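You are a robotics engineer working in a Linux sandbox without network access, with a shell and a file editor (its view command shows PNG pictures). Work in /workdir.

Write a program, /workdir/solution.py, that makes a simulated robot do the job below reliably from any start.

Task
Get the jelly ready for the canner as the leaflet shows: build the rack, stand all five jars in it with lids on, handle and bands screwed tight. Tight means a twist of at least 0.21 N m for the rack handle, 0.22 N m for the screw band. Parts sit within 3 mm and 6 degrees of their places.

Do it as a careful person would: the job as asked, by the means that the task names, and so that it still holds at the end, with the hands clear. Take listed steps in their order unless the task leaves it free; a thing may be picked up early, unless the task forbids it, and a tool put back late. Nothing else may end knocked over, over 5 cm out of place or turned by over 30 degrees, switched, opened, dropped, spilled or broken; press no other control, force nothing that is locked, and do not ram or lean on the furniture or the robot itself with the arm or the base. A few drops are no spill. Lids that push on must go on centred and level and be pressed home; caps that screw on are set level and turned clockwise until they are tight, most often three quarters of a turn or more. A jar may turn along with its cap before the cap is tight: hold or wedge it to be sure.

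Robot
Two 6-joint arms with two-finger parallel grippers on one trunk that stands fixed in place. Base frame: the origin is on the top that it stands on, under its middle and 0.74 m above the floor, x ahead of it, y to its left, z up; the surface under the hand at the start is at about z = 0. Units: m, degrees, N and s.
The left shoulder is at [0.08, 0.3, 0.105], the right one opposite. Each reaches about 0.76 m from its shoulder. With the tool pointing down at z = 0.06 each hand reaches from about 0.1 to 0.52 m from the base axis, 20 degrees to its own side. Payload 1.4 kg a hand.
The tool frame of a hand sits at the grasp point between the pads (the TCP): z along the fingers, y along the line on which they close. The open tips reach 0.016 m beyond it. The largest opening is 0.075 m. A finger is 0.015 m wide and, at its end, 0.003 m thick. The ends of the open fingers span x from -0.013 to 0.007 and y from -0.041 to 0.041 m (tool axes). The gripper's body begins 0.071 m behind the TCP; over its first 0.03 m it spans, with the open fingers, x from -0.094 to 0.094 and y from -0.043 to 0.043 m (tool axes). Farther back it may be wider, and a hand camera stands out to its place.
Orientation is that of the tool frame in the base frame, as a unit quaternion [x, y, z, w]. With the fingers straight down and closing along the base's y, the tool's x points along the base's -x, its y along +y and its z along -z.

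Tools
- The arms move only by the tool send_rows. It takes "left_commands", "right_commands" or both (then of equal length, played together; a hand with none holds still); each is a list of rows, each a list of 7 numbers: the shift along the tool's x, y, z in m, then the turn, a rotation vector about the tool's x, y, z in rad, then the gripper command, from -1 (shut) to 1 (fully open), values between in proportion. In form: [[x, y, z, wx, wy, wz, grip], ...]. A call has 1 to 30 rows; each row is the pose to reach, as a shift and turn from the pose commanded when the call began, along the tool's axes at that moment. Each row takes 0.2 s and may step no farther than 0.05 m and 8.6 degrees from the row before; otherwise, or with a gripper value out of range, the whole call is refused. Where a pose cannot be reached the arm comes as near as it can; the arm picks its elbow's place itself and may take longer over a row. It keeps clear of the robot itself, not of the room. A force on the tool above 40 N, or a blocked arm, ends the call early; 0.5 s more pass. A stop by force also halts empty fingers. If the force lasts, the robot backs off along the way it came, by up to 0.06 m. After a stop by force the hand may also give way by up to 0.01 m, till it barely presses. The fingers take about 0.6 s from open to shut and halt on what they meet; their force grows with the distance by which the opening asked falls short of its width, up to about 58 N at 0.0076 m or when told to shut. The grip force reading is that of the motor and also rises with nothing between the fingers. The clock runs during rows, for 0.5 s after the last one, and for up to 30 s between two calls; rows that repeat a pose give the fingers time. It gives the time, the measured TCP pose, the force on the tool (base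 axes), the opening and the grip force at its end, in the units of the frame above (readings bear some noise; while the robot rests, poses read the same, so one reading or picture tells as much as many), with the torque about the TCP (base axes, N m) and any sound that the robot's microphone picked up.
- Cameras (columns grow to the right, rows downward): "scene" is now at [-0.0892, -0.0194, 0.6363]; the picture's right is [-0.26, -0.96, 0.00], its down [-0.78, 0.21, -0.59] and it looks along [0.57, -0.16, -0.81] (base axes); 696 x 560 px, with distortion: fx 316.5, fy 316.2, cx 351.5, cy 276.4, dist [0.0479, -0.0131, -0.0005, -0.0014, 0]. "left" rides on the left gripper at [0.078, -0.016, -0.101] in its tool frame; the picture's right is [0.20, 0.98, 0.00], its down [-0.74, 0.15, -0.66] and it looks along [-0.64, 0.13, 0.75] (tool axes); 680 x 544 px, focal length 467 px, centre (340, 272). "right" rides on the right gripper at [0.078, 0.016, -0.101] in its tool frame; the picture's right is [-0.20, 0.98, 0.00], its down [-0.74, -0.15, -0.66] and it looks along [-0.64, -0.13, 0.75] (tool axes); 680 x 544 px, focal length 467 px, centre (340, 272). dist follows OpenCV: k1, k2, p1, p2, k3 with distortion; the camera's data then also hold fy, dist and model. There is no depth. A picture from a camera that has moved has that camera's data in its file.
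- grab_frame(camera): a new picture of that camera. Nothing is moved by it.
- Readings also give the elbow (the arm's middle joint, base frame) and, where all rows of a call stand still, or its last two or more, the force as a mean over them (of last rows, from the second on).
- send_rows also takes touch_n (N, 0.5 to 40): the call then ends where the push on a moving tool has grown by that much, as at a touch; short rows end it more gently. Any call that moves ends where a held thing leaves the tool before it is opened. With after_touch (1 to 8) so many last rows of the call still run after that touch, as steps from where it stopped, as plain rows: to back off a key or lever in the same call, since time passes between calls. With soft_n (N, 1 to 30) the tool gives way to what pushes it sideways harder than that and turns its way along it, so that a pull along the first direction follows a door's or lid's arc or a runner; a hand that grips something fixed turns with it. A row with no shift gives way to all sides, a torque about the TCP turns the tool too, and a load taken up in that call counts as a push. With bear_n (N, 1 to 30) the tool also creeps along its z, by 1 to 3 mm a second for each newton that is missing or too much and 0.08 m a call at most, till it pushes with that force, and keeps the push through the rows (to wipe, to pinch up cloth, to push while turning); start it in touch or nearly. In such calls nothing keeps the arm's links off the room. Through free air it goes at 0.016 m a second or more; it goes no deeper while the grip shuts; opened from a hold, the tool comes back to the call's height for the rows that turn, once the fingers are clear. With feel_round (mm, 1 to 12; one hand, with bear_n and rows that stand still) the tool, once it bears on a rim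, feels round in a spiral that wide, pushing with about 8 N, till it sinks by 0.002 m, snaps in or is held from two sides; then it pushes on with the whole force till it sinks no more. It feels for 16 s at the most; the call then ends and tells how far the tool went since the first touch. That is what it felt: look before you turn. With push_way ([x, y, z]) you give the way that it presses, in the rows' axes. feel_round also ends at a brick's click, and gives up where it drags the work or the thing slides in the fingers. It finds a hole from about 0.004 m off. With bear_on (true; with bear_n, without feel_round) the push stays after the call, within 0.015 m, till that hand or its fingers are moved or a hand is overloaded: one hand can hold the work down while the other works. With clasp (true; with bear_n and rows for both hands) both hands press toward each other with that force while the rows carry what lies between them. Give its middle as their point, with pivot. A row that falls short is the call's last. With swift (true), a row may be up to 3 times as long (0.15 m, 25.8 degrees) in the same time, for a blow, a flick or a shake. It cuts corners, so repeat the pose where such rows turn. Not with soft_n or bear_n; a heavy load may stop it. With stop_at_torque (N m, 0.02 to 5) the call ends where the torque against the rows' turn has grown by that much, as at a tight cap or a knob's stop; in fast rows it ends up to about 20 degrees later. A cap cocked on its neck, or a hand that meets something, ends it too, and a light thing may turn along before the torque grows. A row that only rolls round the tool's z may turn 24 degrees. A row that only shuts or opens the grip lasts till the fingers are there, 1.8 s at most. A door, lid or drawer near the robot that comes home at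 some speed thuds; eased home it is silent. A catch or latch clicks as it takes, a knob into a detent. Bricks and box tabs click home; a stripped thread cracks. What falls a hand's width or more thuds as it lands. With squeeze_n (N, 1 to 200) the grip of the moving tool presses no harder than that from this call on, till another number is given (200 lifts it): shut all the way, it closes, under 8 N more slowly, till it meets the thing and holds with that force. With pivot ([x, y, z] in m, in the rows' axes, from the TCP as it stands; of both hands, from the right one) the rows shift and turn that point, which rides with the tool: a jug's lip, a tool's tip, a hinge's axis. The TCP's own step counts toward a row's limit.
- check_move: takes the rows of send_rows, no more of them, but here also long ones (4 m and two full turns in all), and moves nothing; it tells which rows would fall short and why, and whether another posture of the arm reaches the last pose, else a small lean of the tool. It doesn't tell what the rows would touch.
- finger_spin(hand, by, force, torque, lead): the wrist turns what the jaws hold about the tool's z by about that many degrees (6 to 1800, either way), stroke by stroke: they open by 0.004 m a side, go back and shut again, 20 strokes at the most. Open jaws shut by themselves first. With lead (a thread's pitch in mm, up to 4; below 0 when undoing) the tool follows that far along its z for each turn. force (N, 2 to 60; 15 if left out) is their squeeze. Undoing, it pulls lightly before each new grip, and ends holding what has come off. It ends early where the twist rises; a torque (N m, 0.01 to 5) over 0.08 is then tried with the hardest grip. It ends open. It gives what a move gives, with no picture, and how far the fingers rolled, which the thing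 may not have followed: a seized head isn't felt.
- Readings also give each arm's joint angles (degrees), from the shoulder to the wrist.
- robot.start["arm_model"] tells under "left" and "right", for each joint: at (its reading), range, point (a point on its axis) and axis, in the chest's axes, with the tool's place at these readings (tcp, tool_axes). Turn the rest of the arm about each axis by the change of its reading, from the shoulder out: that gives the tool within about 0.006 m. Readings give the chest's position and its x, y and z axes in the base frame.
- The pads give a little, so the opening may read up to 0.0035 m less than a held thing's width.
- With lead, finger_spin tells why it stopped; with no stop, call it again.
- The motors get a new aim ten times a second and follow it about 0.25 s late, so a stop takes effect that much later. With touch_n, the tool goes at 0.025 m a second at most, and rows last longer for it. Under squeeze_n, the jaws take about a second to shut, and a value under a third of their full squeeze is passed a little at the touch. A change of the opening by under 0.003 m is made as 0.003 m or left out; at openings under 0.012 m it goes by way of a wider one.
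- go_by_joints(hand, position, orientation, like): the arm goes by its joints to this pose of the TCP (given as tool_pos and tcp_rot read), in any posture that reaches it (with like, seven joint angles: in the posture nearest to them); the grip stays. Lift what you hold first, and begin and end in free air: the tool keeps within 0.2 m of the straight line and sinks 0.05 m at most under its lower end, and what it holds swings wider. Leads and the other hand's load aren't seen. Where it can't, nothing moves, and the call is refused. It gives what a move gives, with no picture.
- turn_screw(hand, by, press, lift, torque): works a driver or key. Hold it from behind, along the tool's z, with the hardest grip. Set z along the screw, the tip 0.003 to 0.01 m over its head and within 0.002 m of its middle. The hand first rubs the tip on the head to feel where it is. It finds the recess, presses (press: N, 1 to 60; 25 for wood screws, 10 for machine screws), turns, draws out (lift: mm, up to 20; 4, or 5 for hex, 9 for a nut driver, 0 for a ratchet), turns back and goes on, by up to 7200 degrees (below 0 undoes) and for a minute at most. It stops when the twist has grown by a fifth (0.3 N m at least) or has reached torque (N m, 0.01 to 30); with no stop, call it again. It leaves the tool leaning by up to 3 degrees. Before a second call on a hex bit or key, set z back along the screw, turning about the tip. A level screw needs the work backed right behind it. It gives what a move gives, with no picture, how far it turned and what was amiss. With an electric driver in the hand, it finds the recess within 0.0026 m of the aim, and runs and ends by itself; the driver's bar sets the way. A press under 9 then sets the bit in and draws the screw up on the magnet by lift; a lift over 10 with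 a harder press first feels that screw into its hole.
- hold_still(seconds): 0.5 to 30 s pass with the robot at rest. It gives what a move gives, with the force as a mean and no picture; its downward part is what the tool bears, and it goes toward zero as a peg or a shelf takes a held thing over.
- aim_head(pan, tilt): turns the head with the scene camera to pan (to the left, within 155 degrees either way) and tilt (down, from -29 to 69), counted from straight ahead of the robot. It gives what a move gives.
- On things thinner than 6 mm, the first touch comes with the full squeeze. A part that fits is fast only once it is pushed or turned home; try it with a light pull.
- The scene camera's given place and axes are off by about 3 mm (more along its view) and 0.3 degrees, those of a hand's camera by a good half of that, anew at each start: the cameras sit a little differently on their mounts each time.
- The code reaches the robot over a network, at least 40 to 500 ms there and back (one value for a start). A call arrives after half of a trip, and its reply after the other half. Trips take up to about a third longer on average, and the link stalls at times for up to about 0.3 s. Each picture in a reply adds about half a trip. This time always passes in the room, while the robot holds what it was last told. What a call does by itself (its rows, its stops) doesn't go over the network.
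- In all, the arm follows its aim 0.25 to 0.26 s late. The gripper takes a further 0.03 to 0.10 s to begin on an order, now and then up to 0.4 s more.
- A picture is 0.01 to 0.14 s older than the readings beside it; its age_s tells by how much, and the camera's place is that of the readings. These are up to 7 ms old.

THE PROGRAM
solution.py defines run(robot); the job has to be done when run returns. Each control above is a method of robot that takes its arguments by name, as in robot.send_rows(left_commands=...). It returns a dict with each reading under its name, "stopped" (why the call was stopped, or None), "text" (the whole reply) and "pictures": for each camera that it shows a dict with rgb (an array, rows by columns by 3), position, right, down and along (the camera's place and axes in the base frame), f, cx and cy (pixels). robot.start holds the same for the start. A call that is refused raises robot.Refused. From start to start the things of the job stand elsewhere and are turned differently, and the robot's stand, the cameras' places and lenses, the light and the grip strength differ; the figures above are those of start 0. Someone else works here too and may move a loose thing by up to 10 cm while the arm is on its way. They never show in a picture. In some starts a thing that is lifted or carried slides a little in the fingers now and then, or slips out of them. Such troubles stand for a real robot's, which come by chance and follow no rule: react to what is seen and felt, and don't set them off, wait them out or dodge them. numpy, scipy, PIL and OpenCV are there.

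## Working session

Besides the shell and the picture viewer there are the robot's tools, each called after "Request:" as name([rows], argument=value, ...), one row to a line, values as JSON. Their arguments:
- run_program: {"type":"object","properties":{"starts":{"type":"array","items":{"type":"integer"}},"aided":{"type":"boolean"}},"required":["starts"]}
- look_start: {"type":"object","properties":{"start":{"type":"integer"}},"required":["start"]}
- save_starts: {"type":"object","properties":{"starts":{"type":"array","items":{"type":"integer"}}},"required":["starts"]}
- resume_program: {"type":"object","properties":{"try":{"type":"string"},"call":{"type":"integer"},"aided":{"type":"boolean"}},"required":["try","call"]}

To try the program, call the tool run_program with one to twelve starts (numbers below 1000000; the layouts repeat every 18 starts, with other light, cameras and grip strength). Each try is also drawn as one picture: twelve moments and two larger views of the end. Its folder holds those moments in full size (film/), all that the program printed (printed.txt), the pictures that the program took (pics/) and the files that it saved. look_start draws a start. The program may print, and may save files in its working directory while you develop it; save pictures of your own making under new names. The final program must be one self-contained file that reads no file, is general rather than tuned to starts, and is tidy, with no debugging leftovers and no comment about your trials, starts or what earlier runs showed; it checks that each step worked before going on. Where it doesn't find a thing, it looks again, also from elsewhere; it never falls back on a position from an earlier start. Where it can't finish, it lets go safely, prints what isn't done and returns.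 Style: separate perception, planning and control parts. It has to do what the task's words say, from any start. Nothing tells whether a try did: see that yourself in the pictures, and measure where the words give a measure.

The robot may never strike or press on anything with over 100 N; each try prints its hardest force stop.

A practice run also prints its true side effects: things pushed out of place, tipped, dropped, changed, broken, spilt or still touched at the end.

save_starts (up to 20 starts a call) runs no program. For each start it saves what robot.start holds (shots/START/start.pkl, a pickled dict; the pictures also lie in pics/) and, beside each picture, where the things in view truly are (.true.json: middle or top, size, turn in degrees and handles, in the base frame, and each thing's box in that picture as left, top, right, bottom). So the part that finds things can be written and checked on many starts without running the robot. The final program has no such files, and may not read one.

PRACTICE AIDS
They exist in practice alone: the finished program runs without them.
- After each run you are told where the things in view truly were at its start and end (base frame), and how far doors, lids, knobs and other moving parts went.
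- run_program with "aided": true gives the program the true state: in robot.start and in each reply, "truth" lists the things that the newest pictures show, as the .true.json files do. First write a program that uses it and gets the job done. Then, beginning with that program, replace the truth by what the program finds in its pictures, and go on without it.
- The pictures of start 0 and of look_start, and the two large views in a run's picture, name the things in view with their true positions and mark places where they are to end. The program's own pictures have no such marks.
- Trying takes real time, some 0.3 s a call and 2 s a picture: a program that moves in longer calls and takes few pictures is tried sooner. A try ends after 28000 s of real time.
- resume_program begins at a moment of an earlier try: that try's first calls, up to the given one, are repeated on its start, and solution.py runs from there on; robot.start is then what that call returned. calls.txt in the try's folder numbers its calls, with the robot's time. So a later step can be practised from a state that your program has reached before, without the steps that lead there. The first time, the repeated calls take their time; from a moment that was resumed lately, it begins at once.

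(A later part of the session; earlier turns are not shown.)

```bash
cd /workdir; cat dev/src/21_fit* dev/src/22_hand* dev/src/23_parts*
```

```text
# ---------------------------------------------------------------------------
# Perception: fitting a part's outline to a picture
# ---------------------------------------------------------------------------

EDGE_LEVEL = 0.12    # change of tone over two pixels that counts as half an edge


def ring(count):
    """Outward directions and tangents round a level circle."""
    angles = (np.arange(count) + 0.5) * 2 * np.pi / count
    out = np.c_[np.cos(angles), np.sin(angles), np.zeros(count)]
    return out, np.cross(UP, out)


def along_line(a, b, count):
    a, b = np.asarray(a, float), np.asarray(b, float)
    return a + (np.arange(count)[:, None] + 0.5) / count * (b - a), np.tile(unit(b - a), (count, 1))


class Lines:
    """A shape whose outline is the same straight edges from every side: (from, to, number of points)."""

    middle = np.zeros(3)

    def __init__(self, edges):
        self.traced = tuple(map(np.vstack, zip(*(along_line(*edge) for edge in edges))))

    def outline(self, eye):
        return self.traced


class Turned:
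    """A part that is round about its z, with its origin in its foot. Sizes are (radius, height) in mm."""

    def __init__(self, solid, rims, walls=()):
        self.rims = np.reshape(rims, (-1, 2)) / 1000
        self.walls = np.reshape(walls, (-1, 2, 2)) / 1000
        self.middle = np.mean(solid, 0) * (0, 0.001) @ [[0, 0, 0], UP]
        section = np.zeros((520, 160), np.uint8)
        both_halves = [(20 + 4 * (r if r > 0 else -5), 20 + 4 * z) for r, z in solid]
        cv2.fillPoly(section, [np.round(both_halves).astype(np.int32)], 1)
        self.section = cv2.erode(section, np.ones((3, 3), np.uint8))

    def contains(self, points):
        column = np.minimum(20.5 + 4000 * np.hypot(points[..., 0], points[..., 1]), 159).astype(int)
        return self.section[np.clip(20.5 + 4000 * points[..., 2], 0, 519).astype(int), column]

    def blocks(self, points, eye):
        """Whether the part itself stands between these points and the eye."""
        way = (eye - points) / np.linalg.norm(eye - points, axis=1, keepdims=True)
        return self.contains(points[:, None] + way[:, None] * np.geomspace(0.0008, 0.12, 60)[:, None]).any(1)

    def edges(self, eye):
        pieces = []
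        for radius, height in self.rims:
            out, tangent = ring(int(14 + 1500 * radius))
            pieces.append((out * radius + height * UP, tangent))
        for (r0, z0), (r1, z1) in self.walls:
            cosine = (r0 + (r1 - r0) / (z1 - z0) * (eye[2] - z0)) / max(np.hypot(eye[0], eye[1]), 1e-6)
            for turn in (-1, 1) if abs(cosine) < 1 else ():
                out = heading(bearing(eye) + turn * np.arccos(cosine))
                pieces.append(along_line(out * r0 + z0 * UP, out * r1 + z1 * UP, int(2 + 400 * abs(z1 - z0))))
        return pieces

    def outline(self, eye):
        """Points on the edges that show from the eye, and the edges' directions there."""
        points, tangents = map(np.vstack, zip(*self.edges(eye)))
        shown = ~self.blocks(points, eye)
        return points[shown], tangents[shown]


class Wheel(Turned):
    """A hub with wire rings round it."""

    def __init__(self, hub, ring_middles, ring_radius, wire_radius):
        super().__init__(*hub)
        self.ring_middles, self.ring_radius, self.wire_radius = ring_middles, ring_radius, wire_radius

    def edges(self, eye):
        pieces = super().edges(eye)
        out, tangent = ring(24)
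        for middle in self.ring_middles:
            wire = middle + out * self.ring_radius
            across = np.cross(tangent, eye - wire)
            across *= self.wire_radius / np.linalg.norm(across, axis=1, keepdims=True)
            pieces += [(wire + across, tangent), (wire - across, tangent)]
        return pieces


class Group:
    """Parts, each a shape and a pose, as one shape. Others may stand in the way without counting to it."""

    middle = np.zeros(3)

    def __init__(self, members, screens=()):
        self.members, self.screens = list(members), list(screens)

    def outline(self, eye):
        pieces = []
        for member in self.members:
            shape, frame = member
            points, tangents = shape.outline(apply(inverse(frame), eye))
            points, tangents = apply(frame, points), tangents @ frame[:3, :3].T
            for other in self.members + self.screens:
                if other is not member and len(points):
                    shown = ~other[0].blocks(apply(inverse(other[1]), points), apply(inverse(other[1]), eye))
                    points, tangents = points[shown], tangents[shown]
            pieces.append((points, tangents))
        return tuple(map(np.vstack, zip(*pieces)))


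def trace(view, shape, frame):
    """The outline of a shape where the picture shows it: base-frame points, pixels and pixel normals."""
    points, tangents = shape.outline(apply(inverse(frame), view.eye))
    points, tangents = apply(frame, points), tangents @ frame[:3, :3].T
    pixels = view.project(points)
    way = view.project(points + 1e-4 * tangents) - pixels
    normals = way[:, ::-1] * (1, -1) / np.maximum(np.linalg.norm(way, axis=1, keepdims=True), 1e-9)
    shown = view.shows(pixels)
    return points[shown], pixels[shown], normals[shown]


def point_weights(view, points, pixels):
    """Lets outline points count for less where they crowd together, as on a rim that is seen edge on."""
    apart = 0.0014 * view.focal / np.linalg.norm(points.mean(0) - view.eye)
    return 1 / cKDTree(pixels).query_ball_point(pixels, apart, return_length=True)


def edge_strength(view, pixels, normals):
    """How plainly an edge runs through each pixel across its normal, from 0 to 1."""
    xx, xy, yy = np.moveaxis(sample(view.slopes(), pixels), -1, 0)
    across = np.abs(xx * normals[..., 0] ** 2 + 2 * xy * normals[..., 0] * normals[..., 1] + yy * normals[..., 1] ** 2)
    plain = np.maximum(np.sqrt(across) - np.sqrt(np.abs(xx + yy - across)), 0)
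    return plain / (plain + EDGE_LEVEL)


def nearest_edges(view, pixels, normals, reach):
    """For each pixel, the distance along its normal to the likeliest edge, and that edge's strength."""
    steps = np.arange(-np.ceil(2 * reach) - 1, np.ceil(2 * reach) + 2) / 2
    line = pixels[:, None] + normals[:, None] * steps[:, None]
    sideways = normals[:, None, ::-1] * (1.3, -1.3)
    strength = sum(edge_strength(view, line + k * sideways, normals[:, None]) for k in (-1, 0, 1)) / 3
    before, peak, after = strength[:, :-2], strength[:, 1:-1], strength[:, 2:]
    merit = np.where((peak > before) & (peak >= after), peak, 0) * np.exp(-(steps[1:-1] / reach) ** 2)
    best = np.arange(len(pixels)), merit.argmax(1)
    bend = np.minimum(before[best] - 2 * peak[best] + after[best], -1e-6)
    distance = steps[1:-1][best[1]] + np.clip(0.25 * (before[best] - after[best]) / bend, -0.25, 0.25)
    return distance, np.where(merit[best] > 0, peak[best], 0)


def best_shifts(view, pixels, normals, weights, reach, count):
    """The shifts of an outline in the picture, within reach, that lay it on most edges."""
    steps = np.arange(-reach, reach + 1, 1.5)
    shifts = np.stack(np.meshgrid(steps, steps), -1).reshape(-1, 2)
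    thin = slice(None, None, len(pixels) // 120 + 1)
    score = (edge_strength(view, shifts[:, None] + pixels[thin], normals[thin]) @ weights[thin]).reshape(len(steps), -1)
    score = cv2.GaussianBlur(score.astype(np.float32), (0, 0), 0.8)
    peaks = np.flatnonzero(score == cv2.dilate(score, np.ones((5, 5), np.uint8)))
    return shifts[peaks[np.argsort(-score.ravel()[peaks])[:count]]]


def settle_outline(view, shape, frame, guess, spread, axes, reaches):
    """Draws the outline onto the nearest edges, held near the guess by the spread of each motion."""
    to_base = np.kron(np.eye(2), axes)
    for reach in reaches:
        points, pixels, normals = trace(view, shape, frame)
        if len(points) < 12:
            break
        distance, strength = nearest_edges(view, pixels, normals, reach)
        strength *= point_weights(view, points, pixels)
        pivot, held = apply(frame, shape.middle), apply(guess, shape.middle)
        slope = np.stack([np.sum((view.project(points + 1e-5 * a) - pixels) * normals, 1) for a in np.eye(3)], 1) * 1e5
        rates = np.c_[slope, np.cross(points - pivot, slope)] @ to_base * spread
        strayed = np.r_[pivot - held, gap(guess, frame)[3:]] @ to_base / spread
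        step = np.zeros(6)
        for _ in range(5):
            weight = 0.4 * strength / (1 + ((distance - rates @ step) / (0.3 * reach)) ** 2) ** 2
            step = np.linalg.solve((rates.T * weight) @ rates + np.eye(6), (rates.T * weight) @ distance - strayed)
        step = to_base @ (step * spread)
        frame = pose(rot(step[3:]), pivot + step[:3]) @ shifted(frame, -pivot)
    return frame


def support(view, shape, frame):
    """How well the picture bears out this pose, from 0 to 1."""
    points, pixels, normals = trace(view, shape, frame)
    if len(pixels) < 12:
        return 0.0
    distance, strength = nearest_edges(view, pixels, normals, 2)
    return float(np.average(np.minimum(strength / 0.4, 1) * np.exp(-(distance / 1.2) ** 2),
                            weights=point_weights(view, points, pixels)))


def fit_outline(view, shape, guesses, spread, search, axes=np.eye(3)):
    """The pose, within `search` m of one of the guesses, that fits the picture best, and its support."""
    best = guesses[0], 0.0
    for guess in guesses:
        points, pixels, normals = trace(view, shape, guess)
        if len(points) < 12:
            continue
        middle = apply(guess, shape.middle)
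        scale = view.focal / ((middle - view.eye) @ view.frame[:3, 2])
        wide = axes * np.asarray(spread[:3]) ** 2 @ axes.T
        rates = np.stack([view.project(middle + 1e-4 * a) - view.project(middle) for a in np.eye(3)], 1) * 1e4
        for shift in best_shifts(view, pixels, normals, point_weights(view, points, pixels), min(search * scale, 70), 3):
            start = shifted(guess, wide @ rates.T @ np.linalg.solve(rates @ wide @ rates.T, shift))
            frame = settle_outline(view, shape, start, guess, np.asarray(spread), axes, (5, 4, 3, 2.5, 2, 2))
            best = max(best, (frame, support(view, shape, frame)), key=second)
    return best


# ---------------------------------------------------------------------------
# Perception: the hand in its own camera
# ---------------------------------------------------------------------------

# The hand's build in tool axes, in mm. A finger's y counts outward from its pad.
FINGER_EDGE = np.array([(9.8, 30.7, -50.7), (6, 7.4, -12.1), (5.8, 2.6, 15.8), (5.3, 0, 15.4),
                        (-5.4, 0.1, 15.4), (-17.9, 0.1, 1.5), (-49.2, 2.2, -33.2)]) / 1000
FINGER_LEVELS = np.array([(15.5, -5.5, 5.7, 2.6), (1.5, -18, 6, 6.5), (-12, -30, 6.3, 10.5), (-33, -50, 7, 17),
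                          (-45, -68, 7, 21), (-50, -91, 7, 23), (-66, -91, 7, 23)]) / 1000    # z, x from, x to, thickness
PALM = np.array([(x, y, z) for x in (-94, 6) for y in (-43, 43) for z in (-62, -86)]) / 1000


def finger_slices(width):
    """For each finger, its cross sections from tip to root as four corners each."""
    return np.array([[[(x, sign * (width / 2 + y), z) for x, y in ((low, 0), (high, 0), (high, thick), (low, thick))]
                      for z, low, high, thick in FINGER_LEVELS] for sign in (-1, 1)])


def hide_hand(view, tool, width):
    for finger in finger_slices(width):
        for piece in zip(finger, finger[1:]):
            view.hide(apply(tool, np.vstack(piece)))
    view.hide(apply(tool, PALM * (1, 1.8, 1)))


def find_mount(side, views):
    """Where a hand's camera truly sits, from the open fingers in pictures with differing backgrounds."""
    mount = camera_mount(side)
    view = copy.copy(views[0])
    view.frame, view.hidden = mount, np.zeros_like(view.hidden)
    view.tensor = np.median([other.slopes() for other in views], 0)
    guesses = [pose(place=mount[:3, 2] * depth) for depth in (-0.004, 0, 0.004)]
    fingers = [(FINGER_EDGE + (0, FULL_OPENING / 2, 0)) * (1, sign, 1) for sign in (-1, 1)]
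    edges = Lines(edge for corners in fingers for edge in zip(corners, corners[1:], (12, 14, 3, 6, 10, 12)))
    frame, fit = fit_outline(view, edges, guesses, np.full(6, 0.003), 0.005)
    return inverse(frame) @ mount if fit > 0.55 else None


# ---------------------------------------------------------------------------
# The parts
# ---------------------------------------------------------------------------

LEANS = (-30, -20, -10, 0, 10, 20, 30, 40)
STEEP_LEANS = (-90, -75, -60, -52, -45, -38, 45, 52, 60, 75, 90)
CROSS_LEANS = (-120, -105, -90, -75, -60, 75, 90, 105, 120)


@dataclass(frozen=True)
class Grip:
    """A way to hold a part between the pads."""

    height: float           # of the gripped spot over the part's foot
    width: float
    depth: float = 0.008    # how far beyond the TCP that spot lies
    squeeze: float = 25
    leans: tuple = LEANS    # angles in degrees that the hand may make with the part's axis
    play: float = 0.016     # how much wider the fingers open to pass it

    @property
    def opening(self):
        return self.width + self.play


@dataclass(eq=False)
class Kind:
    """What is known of a sort of part. Heights count from its foot."""

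    name: str
    shape: Turned
    hull: list              # cylinders (radius, from, to) that enclose it
    marks: list             # spots (colour, point, size) by which it shows from afar
    least: tuple            # how well those marks and its outline have to show
    rests: list             # poses in which it may lie on a level top
    seat: float             # height of its foot in the finished rack
    entry: float            # height of its foot where it begins to go into that seat
    grips: list             # the first is the one by which it is put there
    count: int = 1
    falls: tuple = ()       # further poses in which it may lie once it has been dropped
    slack: float = 0.0003   # how far off its seat's axis it may be as it goes in
    folds: int = 36         # turns about its z that leave it the same
    weight: float = 0.1
    tilt: float = 1.0       # how far it may be tipped on its way
    seat_leans: tuple = (-30, 40)    # how far the hand may lean, in degrees, and still see it go in


def lying(middle, height, headings, slope=0.0):
    """Poses on the side, with the point `middle` of the axis over the origin at that height."""
    return [pose(rot(UP * np.radians(angle)) @ rot((0, np.pi / 2 - slope, 0)), height * UP) @ pose(place=-middle * UP)
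            for angle in headings]


RINGS = [0.0658 * heading(0.4 * np.pi * k) for k in range(5)]
STUD_TOP, PUCK_TOP, KNOB, BAND_ON_JAR = 0.053, 0.017, 0.099, 0.0513
JAR_BODY = [(0, 3.4), (23.2, 3.4), (23.2, 40.6), (17.45, 47.7)]
JAR_RIMS = [(23.2, 3.4), (23.2, 40.6), (26, 2.2)]
JAR_WALLS = [[(23.2, 3.4), (23.2, 40.6)], [(26, 1), (26, 40.6)], [(23.2, 40.6), (17.45, 47.7)]]
LIDDED_JAR = Turned(JAR_BODY + [(17.45, 62), (22, 62), (22, 63.3), (0, 63.3)],
                    JAR_RIMS + [(22, 62), (22, 63.3), (8, 63.3)], JAR_WALLS)
PLATE = Turned([(0, 0), (30, 0), (30, 6), (0, 6)], [(104, 6)])

SPACER = Kind(
    'spacer', Turned([(4.35, 0), (10, 0), (10, 26), (4.35, 26)],
                     [(9.3, 26), (5.05, 26), (10, 0.75), (5.05, 0)], [[(10, 1), (10, 25)]]),
    hull=[(0.01, 0, 0.026)], marks=[('steel', z * UP, 0.005) for z in (0.007, 0.019)], least=(0.25, 0.45),
    rests=[pose()] + lying(0.013, 0.01, range(0, 180, 20)), seat=0.006, entry=STUD_TOP,
    grips=[Grip(0.019, 0.02, squeeze=20, leans=LEANS + STEEP_LEANS)])
DIVIDER = Kind(
    'divider', Wheel(([(4.6, 0), (13, 0), (13, 14), (4.6, 14)], [(12.3, 14), (4.6, 14)], [[(13, 3), (13, 13)]]),
                     [middle + 0.0019 * UP for middle in RINGS], 0.02945, 0.0016),
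    hull=[(0.097, 0, 0.0035), (0.013, 0, 0.014)],
    marks=[('steel', middle + 0.0295 * out, 0.002) for middle in RINGS for out in ring(8)[0]], least=(0.025, 0.42),
    rests=[pose(rot(UP * np.radians(angle))) for angle in range(0, 72, 4)], seat=0.032, entry=STUD_TOP, folds=5,
    grips=[Grip(0.009, 0.025, 0.0115, 40)], weight=0.5)
HANDLE = Kind(
    'handle', Turned([(0, 0), (8.15, 0), (8.15, 10), (4.95, 14), (4.95, 86.3), (11, 86.3), (15.8, 90.4),
                      (15.8, 107.6), (11, 111.7), (0, 111.7)], [(8.15, 0), (15.8, 90.4), (15.8, 107.6), (11, 111.7)],
                     [[(8.15, 0), (8.15, 10)], [(4.95, 14), (4.95, 86.3)], [(15.8, 90.4), (15.8, 107.6)]]),
    hull=[(0.008, 0, 0.086), (0.016, 0.086, 0.112)],
    marks=[('knob', KNOB * UP, 0.008)] + [('steel', z * UP, 0.003) for z in np.arange(0.005, 0.08, 0.014)],
    least=(0.08, 0.52), rests=[pose()] + lying(KNOB, 0.0165, range(0, 360, 6), 0.085), seat=0.046, entry=STUD_TOP,
    grips=[Grip(KNOB, 0.0316, 0.003, 40, (15,) + LEANS + STEEP_LEANS)]
    + [Grip(height, 0.01, 0.011, 40, CROSS_LEANS, 0.012) for height in (0.055, 0.03)],
    weight=0.5, seat_leans=(-60, 20))
JAR = Kind(
    'jar', Turned(JAR_BODY + [(17.45, 53.6), (0, 53.6)], JAR_RIMS + [(17.45, 53.6), (20.8, 61), (17.6, 61)], JAR_WALLS),
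    hull=[(0.026, 0, 0.047), (0.022, 0.047, 0.062)],
    marks=[('jelly', 0.012 * UP, 0.012)] + [('red', z * UP, 0.012) for z in (0.005, 0.025, 0.05)], least=(0.25, 0.25),
    rests=[pose()], falls=lying(0.031, 0.026, range(0, 360, 20)), seat=0.006, entry=0.036, count=5, slack=0.0007,
    grips=[Grip(0.055, 0.042, leans=LEANS + STEEP_LEANS)], weight=1.3, tilt=0.2)
LID = Kind(
    'lid', Turned([(0, 0), (22, 0), (22, 1.3), (0, 1.3)], [(22, 1.3), (22, 0), (8, 1.3)]),
    hull=[(0.022, 0, 0.002)], marks=[('steel', np.zeros(3), 0.012)], least=(0.3, 0.6),
    rests=[pose(place=0.011 * UP)], falls=[pose(place=0.002 * UP)], seat=0.068, entry=0.07, count=5, slack=0.0004,
    grips=[Grip(0.0005, 0.044, 0.0122, 8)])
BAND = Kind(
    'band', Turned([(22.4, 0), (24.6, 0), (24.5, 12.8), (23.85, 13.5), (17.1, 13.5), (17.1, 12.5), (22.4, 12.5)],
                   [(23.85, 13.5), (17.1, 13.5), (24.6, 0.1), (24.25, 2.35), (22.4, 0)], [[(24.55, 3), (24.55, 12)]]),
    hull=[(0.0246, 0, 0.0135)], marks=[('gold', 0.021 * out + 0.012 * UP, 0.004) for out in ring(10)[0]],
    least=(0.08, 0.45), rests=[pose()], seat=0.062, entry=0.0693, count=5,
    falls=[pose(rot((0, np.pi, 0)), 0.0135 * UP)] + lying(0.00675, 0.0246, range(0, 360, 20)),
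    grips=[Grip(0.008, 0.0495, 0.009, leans=LEANS + (-135, -120, -90, -60, -45, 45, 60, 90, 120, 135))])
SEALED_JAR = replace(
    JAR, name='sealed jar',
    shape=Turned(JAR_BODY + [(17.45, 51.3), (24.6, 51.3), (24.5, 64.1), (23.85, 64.8), (0, 64.8)],
                 JAR_RIMS + [(23.85, 64.8), (17.1, 64.8), (24.6, 51.4), (24.25, 53.65)],
                 JAR_WALLS + [[(24.55, 54.3), (24.55, 63.3)]]),
    hull=[(0.026, 0, 0.065)], marks=[('red', z * UP, 0.012) for z in (0.008, 0.03)] + [('gold', 0.058 * UP, 0.012)],
    least=(0.1, 0.25), grips=[Grip(BAND_ON_JAR + 0.008, 0.0495, 0.009, 60, LEANS + STEEP_LEANS)], weight=1.4, tilt=0.3)
GLASS_GRIP = Grip(0.016, 0.052, 0.004, 60, play=0.023)
KINDS = (SPACER, DIVIDER, HANDLE, JAR, LID, BAND)    # in the leaflet's order


def hull_points(kind, frame):
    return apply(frame, np.vstack([ring(int(8 + 500 * radius))[0] * radius + z * UP for radius, low, high in kind.hull
                                   for z in np.linspace(low, high, int((high - low) / 0.012) + 2)]))


@dataclass(eq=False)
class Part:
    kind: Kind
    frame: np.ndarray
    sure: bool = False    # seen from close by, or set down by a hand

    @property
    def middle(self):
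        return apply(self.frame, self.kind.hull[-1][2] / 2 * UP)

    @property
    def upright(self):
        return abs(self.frame[2, 2]) > 0.7

    def near(self, others, reach):
        return any(distance(self.middle, other.middle) < reach for other in others)

    def columns(self):
        """The room that it takes, as columns for a map of heights."""
        slope = np.hypot(*self.frame[:2, 2])
        ends = [(apply(self.frame, [low * UP, high * UP]), radius) for radius, low, high in self.kind.hull]
        return [(axis, radius, axis[:, 2].max() + radius * slope) for axis, radius in ends]
```

```bash
cd /workdir; cat dev/src/24_survey* dev/src/25_world* dev/src/26_close*
```

```text
# ---------------------------------------------------------------------------
# Perception: the table as the head camera shows it
# ---------------------------------------------------------------------------

# Log ratios of red and of blue to green, counted from those of the table's wood.
COLOURS = {'wood': (0.02, 0), 'mat': (-0.51, 0.16), 'steel': (-0.29, 0.36), 'jelly': (0.18, 0.3),
           'knob': (0.72, 0.28), 'gold': (-0.14, -0.25), 'cloth': (-0.8, 0.45)}
MAT_TOP = 0.008
MAT_CORNERS = np.array([(-0.15, -0.136, 0), (0.15, -0.136, 0), (0.15, 0.136, 0), (-0.15, 0.136, 0)])
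STRIP_CORNERS = np.array([(-0.15, 0.185, 0), (0.17, 0.185, 0), (0.17, 0.4, 0), (-0.15, 0.4, 0)])    # from a mat's middle
LEAFLET_CORNERS = np.array([(0.13, 0.209, 0.22), (0, 0.209, 0.003), (0, -0.209, 0.003), (0.13, -0.209, 0.22)])
MAT = Lines((MAT_CORNERS[k - 1], MAT_CORNERS[k], 40) for k in range(4))
LEAFLET = Lines((LEAFLET_CORNERS[k], LEAFLET_CORNERS[k + 1], 40) for k in range(3))
LEVEL = np.array([0.01, 0.01, 1e-4, 1e-4, 1e-4, 0.04])    # spread of a thing that can only slide and turn


class Overview:
    """A picture from the head, redrawn as plans of the table: one for each colour and height."""

    CELL = 0.0025
    GRID = np.stack(np.meshgrid(np.arange(-0.04, 0.72, CELL), np.arange(-0.85, 0.85, CELL), [0.0], indexing='ij'),
                    -1)[:, :, 0]

    def __init__(self, view):
        self.view = view
        tones = np.log(cv2.GaussianBlur(view.rgb.astype(np.float32), (0, 0), 0.6) + 4)
        chroma = tones[..., [0, 2]] - tones[..., 1:2]
        pixels = view.project(self.GRID[:240:4, 140:-140:4])
        table = sample(chroma, pixels)[view.shows(pixels)]
        wood = table[(table[:, 0] > 0.15) & (table[:, 1] < -0.15)]
        chroma -= np.median(wood, 0) if len(wood) > 20 else (0.3, -0.42)
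        likeness = np.array([np.exp(-np.sum((chroma - c) ** 2, -1) / 0.03) for c in COLOURS.values()], np.float32)
        self.shares = dict(zip(COLOURS, likeness / (likeness.sum(0) + 1e-3)))
        self.shares['red'] = self.shares['jelly'] + self.shares['knob']
        self.pixels = cache(lambda height: view.project(self.GRID + height * UP))

    def plan(self, colour, height, unseen=0.0):
        """How much of a colour shows at each spot of that height."""
        pixels = self.pixels(round(height, 3))
        return np.where(self.view.shows(pixels), sample(self.shares[colour], pixels), np.float32(unseen))

    def patch(self, colour, height, length, width, ahead=0.0):
        """A colour's mean share in a rectangle round each spot, or round a spot that lies farther ahead."""
        mean = cv2.blur(self.plan(colour, height, unseen=0.4), (round(width / self.CELL), round(length / self.CELL)))
        return np.roll(mean, -round(ahead / self.CELL), 0)

    def peaks(self, score, apart, count):
        """The cells of the highest scores that are not too near each other."""
        size = 2 * round(apart / self.CELL) + 1
        cells = np.argwhere((score == cv2.dilate(score, np.ones((size, size), np.uint8))) & (score > 0.01))
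        return [tuple(cell) for cell in cells[np.argsort(-score[tuple(cells.T)])[:count]]]

    def best_fits(self, shape, score, height, count):
        fits = [fit_outline(self.view, shape, [pose(place=self.GRID[cell] + height * UP)], LEVEL, 0.01)
                for cell in self.peaks(score, 0.08, count)]
        return [frame for frame, fit in sorted(fits, key=second, reverse=True) if fit > 0.35]

    def find_mats(self):
        score = self.patch('mat', MAT_TOP, 0.3, 0.27) - self.patch('mat', MAT_TOP, 0.34, 0.31)
        return self.best_fits(MAT, score * (score > 0.06), MAT_TOP, 2)

    def find_leaflet(self):
        score = (self.patch('steel', 0.017, 0.02, 0.42, 0.01) - self.patch('steel', 0, 0.02, 0.42, -0.01)
                 - 0.6 * self.patch('steel', 0.017, 0.02, 0.48, 0.01))
        score[-20:] = 0
        return self.best_fits(LEAFLET, score, 0, 1)

    def find_plate(self):
        score = self.patch('steel', PLATE_TOP, 0.17, 0.17) - 1.3 * self.patch('steel', PLATE_TOP, 0.27, 0.27)
        return self.best_fits(PLATE, score, 0, 3)[:1]

    def candidates(self, kind, rests, zone, count):
        """Poses within the zone at which a kind's marks show best, each with how well they do."""
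        @cache
        def contrast(colour, height, size):
            plan = self.plan(colour, height)
            near, far = (cv2.GaussianBlur(plan, (0, 0), sigma / self.CELL) for sigma in (0.7 * size, 2.5 * size))
            return near - 1.2 * far

        def score(rest):
            by_colour = {}
            for colour, point, size in kind.marks:
                x, y, z = apply(rest, point)
                plan, cells = contrast(colour, round(z + MAT_TOP / 2, 3), size), np.rint(np.divide((x, y), self.CELL))
                by_colour.setdefault(colour, []).append(np.roll(plan, -cells.astype(int), (0, 1)))
            means = np.maximum([np.mean(plans, 0) for plans in by_colour.values()], 0)
            return means.prod(0) ** (1 / len(means)) * zone

        scores = np.array([score(rest) for rest in rests])
        best = scores.max(0)
        return [(shifted(rests[scores[:, row, column].argmax()], self.GRID[row, column]), best[row, column])
                for row, column in self.peaks(best, 0.03, count)]


def hide_robot(view, arms):
    """Masks the mast, the arms and the plates that they stand on."""
    view.hide(tube_points((0, 0, -0.02), (0, 0, 0.06), 0.06))
    view.hide(tube_points((0, 0, 0), (-0.12, 0, 0.45), 0.028))
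    for arm in arms:
        view.hide(BASES[arm.side] + box_points((-0.04, -0.105, 0), (0.04, 0.105, 0.01), 1))
        for link, points in zip(link_frames(arm.side, arm.q), (COLUMN, UPPER_ARM, FOREARM, WRIST)):
            view.hide(apply(link, points))
        view.hide(apply(arm.tool, hand_points(arm.side, FULL_OPENING)))


# ---------------------------------------------------------------------------
# Perception: what is known of the table
# ---------------------------------------------------------------------------

class World:
    """The furniture, the rack with what has been put into it, and the loose parts."""

    def __init__(self):
        self.mats, self.leaflet, self.rack = [], None, None
        self.cloth, self.pucks, self.loose, self.ghosts = [], [], [], []
        self.placed = {}    # the poses, in the rack's frame, of parts by their kind and place
        self.sealed, self.tight, self.handle_turn = set(), set(), 0.0
        self.upset = set()    # the kinds of which one has been dropped

    def seat(self, kind, place):
        """Where a part belongs, in the rack's frame. Lids and bands belong on their jar, wherever that stands."""
        if kind in (LID, BAND):
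            spot = self.placed[JAR, place][:3, 3]
        else:
            spot = apply(self.placed[DIVIDER, 0], RINGS[place]) if kind.count > 1 else np.zeros(3)
        return pose(place=spot * (1, 1, 0) + kind.seat * UP)

    def open_places(self, kind):
        """The places that lack a part of this kind and are ready for it."""
        if kind is SEALED_JAR:
            ready = self.sealed
        elif kind is JAR:
            ready = set(range(5)) - self.sealed if (HANDLE, 0) in self.placed else ()
        else:
            ready = [0] if kind is SPACER else self.places(KINDS[KINDS.index(kind) - 1])
        return [place for place in ready if (kind, place) not in self.placed]

    def places(self, kind):
        return [place for placed, place in self.placed if placed is kind]

    def not_tight(self, kind):
        screwed = self.places(kind) if kind in (HANDLE, BAND, SEALED_JAR) else ()
        return [place for place in screwed if (kind, place) not in self.tight]

    def wanted(self, kind):
        """How many parts of a kind have yet to go into the rack."""
        total = len(self.sealed) if kind is SEALED_JAR else kind.count - len(self.sealed) * (kind.count > 1)
        return total - len(self.places(kind))

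    def missing(self, kind):
        return self.wanted(kind) > sum(part.kind is kind for part in self.loose)

    def undone(self):
        kinds = (*KINDS, SEALED_JAR)
        return ([f'{self.wanted(kind)} {kind.name}(s) not in the rack' for kind in kinds if self.wanted(kind)]
                + [f'a {kind.name} not screwed tight' for kind in kinds for _ in self.not_tight(kind)])

    def in_rack(self, point):
        return distance(point, self.rack[:3, 3]) < PLATE_RADIUS

    def rests(self, kind):
        return [*kind.rests, *kind.falls] if kind in self.upset else kind.rests

    def take(self, part):
        if part in self.loose:
            self.loose.remove(part)
            on_puck = part.kind is LID and abs(part.frame[2, 3] - PUCK_TOP - 0.002) < 0.004
            if on_puck and all(distance(part.middle, puck) > 0.03 for puck in self.pucks):
                self.pucks.append(part.frame[:3, 3])

    def put(self, kind, place):
        self.placed[kind, place] = self.seat(kind, place)

    def unseat(self, kind, place):
        """Counts a part in the rack as a loose one again."""
        self.loose.append(Part(kind, self.rack @ self.placed.pop((kind, place)), sure=True))
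        self.upset.add(kind)

    def seal(self, place, band):
        """Counts a jar, its lid and its band, which has this pose, as one thing from now on."""
        for kind in (JAR, LID, BAND):
            del self.placed[kind, place]
        self.sealed.add(place)
        self.placed[SEALED_JAR, place] = levelled(inverse(self.rack) @ band, JAR.seat)

    def lose(self, part):
        """Notes that a part is not where it seemed to be."""
        if part in self.loose:
            self.loose.remove(part)
            self.ghosts.append(part)

    def doubt(self, kind):
        """Gives up the loose parts of a kind, so that others are looked for."""
        for part in [part for part in self.loose if part.kind is kind]:
            self.lose(part)

    def racked(self, skip=None):
        """The parts in the rack, but for those in the place to be skipped."""
        return [Part(kind, self.rack @ frame) for (kind, place), frame in self.placed.items()
                if kind.count == 1 or place != skip]

    def inside_mat(self, point):
        """How far a point lies inside the edge of a mat; below 0 outside them."""
        return max(np.min(MAT_CORNERS[2, :2] - np.abs(apply(inverse(mat), point)[:2])) for mat in self.mats)

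    def ground(self, point, radius=0.0):
        """The height of what a thing of this radius stands on."""
        return MAT_TOP * (self.inside_mat(point) > -radius)

    def grounds(self, point):
        """The heights that the ground may have at a point that is only roughly known, the likelier first."""
        return list(dict.fromkeys(self.ground(point, radius) for radius in (0, 0.012, -0.012)))

    def beside_mats(self):
        """The strips outside the mats, as columns. They hold a basket with a cloth in it, or a low tray."""
        strips = []
        for mat, sign in zip(sorted(self.mats, key=lambda mat: mat[1, 3]), (-1, 1)):
            corners = mat[:3, 3] * (1, 1, 0) + STRIP_CORNERS * (1, sign, 0)
            basket = any(abs(outline[:, 1].mean() - corners[:, 1].mean()) < 0.15 for outline in self.cloth)
            strips.append((corners, 0.023, 0.085) if basket else (corners, 0, 0.043))
        return strips

    def columns(self, without=None, skip=None):
        """All that an arm has to keep clear of, each as a ground outline, a radius round it and a height."""
        columns = [(np.zeros(3), 0.06, 0.05), (np.zeros(3), 0.035, 0.7), (self.rack[:3, 3], PLATE_RADIUS, PLATE_TOP),
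                   (self.rack[:3, 3], 0.004, STUD_TOP), *self.beside_mats()]
        for base in BASES.values():
            columns += [(base, 0.052, 0.14), (base + MAT_CORNERS * (0.25, 0.75, 0), 0, 0.008)]
        for part in np.linspace(0, 1, 24):
            edge = apply(self.leaflet, LEAFLET_CORNERS[1:3] + 1.5 * part * (LEAFLET_CORNERS[0] - LEAFLET_CORNERS[1]))
            columns.append((edge, 0.005, edge[0, 2] + 0.01))
        columns += [(apply(mat, MAT_CORNERS), 0, MAT_TOP) for mat in self.mats]
        columns += [(outline, 0, 0.105) for outline in self.cloth] + [(puck, 0.012, PUCK_TOP) for puck in self.pucks]
        parts = [part for part in self.loose + self.racked(skip) if without not in (part, part.kind)]
        return columns + [column for part in parts for column in part.columns()]

    def find_furniture(self, view):
        """Finds the mats, the leaflet and the rack plate. Returns whether all are known."""
        overview = Overview(view)
        if len(mats := overview.find_mats()) == 2:
            self.mats = mats
            cloth = cv2.morphologyEx((overview.plan('cloth', 0.08) > 0.7).view(np.uint8), cv2.MORPH_OPEN, np.ones((7, 7)))
            outlines = cv2.findContours(cloth * self.zone(0.34), cv2.RETR_EXTERNAL, cv2.CHAIN_APPROX_SIMPLE)[0]
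            self.cloth = [Overview.GRID[tuple(cv2.convexHull(outline)[:, 0].T[::-1])] for outline in outlines]
        self.leaflet = next(iter(overview.find_leaflet()), self.leaflet)
        self.rack = next(iter(overview.find_plate()), self.rack)
        return len(self.mats) == 2 and self.leaflet is not None and self.rack is not None

    def follow_plate(self, view):
        """Notes the rack's new place if a picture shows that it has been shifted."""
        for plate in Overview(view).find_plate():
            if 0.015 < distance(plate[:3, 3], self.rack[:3, 3]) < 0.13:
                self.rack = pose(self.rack[:3, :3], plate[:3, 3] * (1, 1, 0))

    def zone(self, beyond):
        """The cells of an overview that lie at most so far to the side of the mats' middles."""
        sides = [mat[1, 3] for mat in self.mats]
        x, y = Overview.GRID[..., 0], Overview.GRID[..., 1]
        return (y > min(sides) - beyond) & (y < max(sides) + beyond) & (x < self.mats[0][0, 3] + 0.33)

    def open_zone(self):
        """The cells of an overview where a loose part may lie."""
        zone = self.zone(0.24).view(np.uint8)
        behind_leaflet = apply(self.leaflet, np.vstack([LEAFLET_CORNERS[1:3], LEAFLET_CORNERS[[3, 0]] * (2, 1.3, 0)]))
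        strips = [corners + MAT_CORNERS * (0.2, 0, 0) + (0.03, 0, 0) for corners, _, _ in self.beside_mats()]
        for corners in [behind_leaflet] + strips:
            cells = (corners - Overview.GRID[0, 0])[:, 1::-1] / Overview.CELL
            cv2.fillConvexPoly(zone, cells.round().astype(np.int32), 0)
        return zone

    def update(self, view):
        """Checks the loose parts against a picture and adds missing ones."""
        overview, zone = Overview(view), self.open_zone()
        for part in self.racked():
            view.hide(hull_points(part.kind, part.frame), 2)
        for kind in (SEALED_JAR, JAR, BAND, HANDLE, DIVIDER, LID, SPACER):
            if kind is DIVIDER:
                view.hide(apply(self.rack, ring(20)[0] * PLATE_RADIUS + PLATE_TOP * UP), 1)
                view.hide(apply(self.leaflet, LEAFLET_CORNERS + np.outer((0.04, 0.008, -0.008, -0.04), (0, 1, 0))), 1)
            if self.wanted(kind):
                self.update_kind(overview, zone, kind, self.wanted(kind))
            for part in self.loose:
                if part.kind is kind:
                    view.hide(hull_points(kind, part.frame), 2)

    def update_kind(self, overview, zone, kind, wanted):
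        view = overview.view
        spots = [(Part(kind, shifted(frame, self.ground(frame[:3, 3]) * UP)), colour)
                 for frame, colour in overview.candidates(kind, self.rests(kind), zone, wanted + 4)
                 if colour > kind.least[0]]
        known = [part for part in self.loose if part.kind is kind]
        kept = [part for part in known if part.sure or part.near([spot for spot, _ in spots], 0.02)
                or view.shows(view.project(hull_points(kind, part.frame))).mean() < 0.8]
        ghosts = [ghost for ghost in self.ghosts if ghost.kind is kind]
        found = [(self.refine(view, spot) * colour, spot) for spot, colour in spots
                 if len(kept) < wanted and not spot.near(ghosts, 0.015)]
        for merit, spot in sorted(found, key=first, reverse=True):
            if merit and len(kept) < wanted and not spot.near(kept, 0.03):
                kept.append(spot)
        unseen = [part for part in known if part not in kept][:wanted - len(kept)]
        self.loose = [part for part in self.loose if part.kind is not kind] + kept + unseen

    def refine(self, view, part):
        """Fits a part that shows by its colours to the picture's edges. Returns how well it fits, or 0."""
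        kind, spread = part.kind, (0.008, 0.008, 0.003, 0.06, 0.06, 0.1)
        guesses = attitudes(view, self, part) if kind is SPACER or kind in self.upset else [part.frame]
        if kind is HANDLE and not part.upright:
            guesses = list(handle_poses(view, self, part))
        fits = [fit_outline(view, kind.shape, [guess], spread, 0.012) for guess in guesses]
        part.frame, fit = max([(fits[0][0], fits[0][1] + 0.11)] + fits, key=second)
        if part.upright and kind is not HANDLE:
            height = kind.rests[0][2, 3] + self.ground(part.middle, 0.8 * min(kind.hull[0][0], 0.03))
            foot = view.on_level(view.project(part.frame[:3, 3]), height)
            part.frame = pose(rot(UP * bearing(part.frame[:3, 0])), foot)
        fit = min(fit, max(map(second, fits)))
        return fit * (fit > kind.least[1]) * (1 + 0.15 * part.upright)


# ---------------------------------------------------------------------------
# Perception: close looks with a hand's camera
# ---------------------------------------------------------------------------

GOOD_FIT = 0.42
RACK_ON_PLATE = pose(rot(UP * 0.1 * np.pi), -PLATE_TOP * UP)    # the leaflet has a ring between two spokes of holes
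STANDING = np.array([0.003, 0.003, 0.002, 0.012, 0.012, 0.02])


def levelled(frame, height=None):
    """The frame stood upright, at its own height or the one given."""
    up = frame[:3, 2] * np.sign(frame[2, 2])
    place = frame[:3, 3] if height is None else frame[:3, 3] * (1, 1, 0) + height * UP
    return pose(rot(np.cross(up, UP)) @ frame[:3, :3], place)


def hide_part(view, part, spare=0.0):
    """Masks a part, unless it is mostly air."""
    for radius, low, high in part.kind.hull if part.kind is not DIVIDER else part.kind.hull[1:]:
        view.hide(apply(part.frame, np.vstack([ring(20)[0] * (radius + spare) + z * UP for z in (low, high + spare)])))


def hide_nearer(view, parts, point):
    for part in parts:
        if distance(part.middle, view.eye) < distance(point, view.eye) - 0.02:
            hide_part(view, part, 0.001)


def attitudes(view, world, part):
    """A part in every way that it may stand or lie, on the same line of sight. From afar these look alike."""
    kind, axis = part.kind, part.frame[:3, 2]
    if kind in (DIVIDER, HANDLE):
        return [part.frame]
    poses = []
    for rest in world.rests(kind):
        way = rest[:3, 2] * (-1 if kind is SPACER and rest[:3, 2] @ axis < 0 else 1)
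        turn = Rotation.align_vectors([way], [axis])[0].as_matrix() @ part.frame[:3, :3]
        middle = view.on_level(view.project(part.middle), Part(kind, rest).middle[2] + world.ground(part.middle))
        poses.append(pose(turn, middle - kind.hull[-1][2] / 2 * way))
    return poses


def handle_poses(view, world, handle):
    """A lying handle swung a little about its knob, with either end on whatever may be under it."""
    seen, axis = apply(handle.frame, KNOB * UP), handle.frame[:3, 2]
    for swing, below_knob in itertools.product((0, -0.1, 0.1, -0.22, 0.22), world.grounds(seen)):
        knob = view.on_level(view.project(seen), below_knob + 0.0165)
        foot = knob * (1, 1, 0) - KNOB * heading(bearing(axis) + swing)
        for below_foot in world.grounds(foot):
            way = unit(knob - foot - (below_foot + 0.008) * UP)
            yield pose(rot(np.cross(axis, way)) @ handle.frame[:3, :3], knob - KNOB * way)


def resting_poses(view, world, part):
    """How a part that is about there may rest. A jar or a band may stand aslant over a mat's edge."""
    radius, point = part.kind.hull[0][0], part.frame[:3, 3]
    if part.kind is HANDLE and not part.upright:
        return [part.frame, *handle_poses(view, world, part)]
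    if part.frame[2, 2] < 0.7 or part.kind not in (JAR, BAND) or abs(world.inside_mat(point)) > radius + 0.012:
        return [part.frame]
    inward = unit([world.inside_mat(point + 0.001 * axis) - world.inside_mat(point) for axis in np.eye(3)])
    turn = levelled(part.frame)[:3, :3]
    return [part.frame] + [pose(rot(slope * np.cross(inward, UP)) @ turn, point * (1, 1, 0) + height * UP)
                           for slope, height in ((0, 0), (0, MAT_TOP), (0.17, 0.004), (0.28, 0.0065))]


def locate(view, world, part, search):
    """The pose of a part that lies within `search` of where it is thought to, or None."""
    hide_nearer(view, [other for other in world.loose + world.racked() if other is not part], part.middle)
    shape, spread = part.kind.shape, (search / 2, search / 2, 0.003, 0.04, 0.04, 0.15)
    frame, fit = fit_outline(view, shape, resting_poses(view, world, part), spread, search)
    if part.kind is HANDLE:
        again = fit_outline(view, shape, resting_poses(view, world, Part(HANDLE, frame)), spread, search / 2)
        frame, fit = max((frame, fit), again, key=second)
    elif part.kind is SPACER or part.kind in world.upset:
        other, other_fit = fit_outline(view, shape, attitudes(view, world, part), spread, search)
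        frame, fit = (other, other_fit) if other_fit > fit + 0.03 else (frame, fit)
    note('locate', part.kind.name, fit=fit, at=frame, moved=gap(part.frame, frame), truth=(part.kind, frame))  #dev
    if fit < GOOD_FIT:
        return None
    return levelled(frame) if abs(frame[2, 2]) > 0.998 else frame


def locate_in_hand(view, tool, cargo, grip):
    """The cargo's pose in tool axes, or None. Between flat pads it can slide and swivel."""
    pads = apply(cargo.frame, grip.height * UP)
    for angles, search, enough in (((0, -0.08, 0.08), 0.005, 0.6), ((-0.18, 0.18, -0.3, 0.3, 0), 0.012, GOOD_FIT)):
        guesses = [tool @ pose(rot((0, angle, 0)), pads) @ shifted(cargo.frame, -pads) for angle in angles]
        frame, fit = fit_outline(view, cargo.kind.shape, guesses, (0.6 * search, 0.001, 0.6 * search, 0.03, 0.08, 0.03),
                                 search, tool[:3, :3])
        note('in hand', cargo.kind.name, fit=fit, moved=gap(cargo.frame, inverse(tool) @ frame))  #dev
        if fit > enough * (0.6 if cargo.kind is DIVIDER else 1):
            return inverse(tool) @ frame
    return None


def locate_rack(view, world, wide=False):
    """The rack's pose by the holes in its plate, else by the outlines of its parts, or None."""
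    if sighting := sight_plate(view, world.rack[:3, 3]):
        rack = view.frame @ sighting[0] @ RACK_ON_PLATE
        rack = rack @ fifths(rack, world.rack)
        note('plate', n=sighting[1], moved=gap(world.rack, rack))  #dev
    else:
        parts = [(part.kind.shape, inverse(world.rack) @ part.frame) for part in world.racked()]
        guesses = [world.rack @ pose(rot(UP * angle)) for angle in (np.linspace(-0.6, 0.6, 13) if wide else [0])]
        rack, fit = fit_outline(view, Group([(PLATE, pose())] + parts), guesses, STANDING, 0.015 if wide else 0.008)
        note('rack', fit=fit, moved=gap(world.rack, rack))  #dev
        if fit < (1 if wide else 0.7) * GOOD_FIT:
            return None
    world.rack = levelled(rack, 0)
    return rack


def locate_racked(view, world, shape, frame, place):
    """The pose of something that stands about there in a place of the rack, or None."""
    hide_nearer(view, world.racked(place), frame[:3, 3])
    found, fit = fit_outline(view, shape, [frame], STANDING, 0.007)
    note('racked', fit=fit, moved=gap(frame, found))  #dev
    return found if fit > GOOD_FIT else None


def locate_seat(view, world, kind, place):
    """The pose that a part is to take in the rack, as this picture shows it, or None."""
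    if kind not in (LID, BAND):
        rack = locate_rack(view, world)
        return None if rack is None else rack @ world.seat(kind, place)
    shape = JAR.shape if kind is LID else LIDDED_JAR
    if (jar := locate_racked(view, world, shape, world.rack @ world.placed[JAR, place], place)) is None:
        return None
    world.placed[JAR, place] = levelled(inverse(world.rack) @ jar, JAR.seat)
    return jar @ pose(place=(kind.seat - JAR.seat) * UP)


def measure_seated(view, world, kind, place):
    """How far a part in the rack is off its place, as a shift and a turn, or None. Notes how it stands."""
    rack = world.rack if kind in (LID, BAND) else locate_rack(view, world)
    found = None if rack is None else locate_racked(view, world, kind.shape, rack @ world.placed[kind, place], place)
    if found is None:
        return None
    found = inverse(rack) @ found
    world.placed[kind, place] = levelled(found, kind.seat)
    return gap(world.seat(kind, place), found)


def sits_well(kind, off):
    """Judges what `measure_seated` gives. All but a lid were felt to go home, even if they don't show."""
    if off is None:
        return kind is not LID
    turned_off = kind is DIVIDER and abs(off[5]) > 0.05
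    return np.hypot(off[0], off[1]) < (0.003 if kind is LID else 0.005) and off[2] < 0.004 and not turned_off


def locate_carried(view, carrier, frame):
    """The pose of the sealed jar that another hand holds about there, or None."""
    for finger in finger_slices(carrier.width):
        view.hide(apply(carrier.tool, finger[:3].reshape(-1, 3)), 6)
    found, fit = fit_outline(view, SEALED_JAR.shape, [frame], (0.004, 0.004, 0.004, 0.02, 0.02, 0.02), 0.012)
    note('carried', fit=fit, moved=gap(frame, found))  #dev
    return found if fit > GOOD_FIT else None
```

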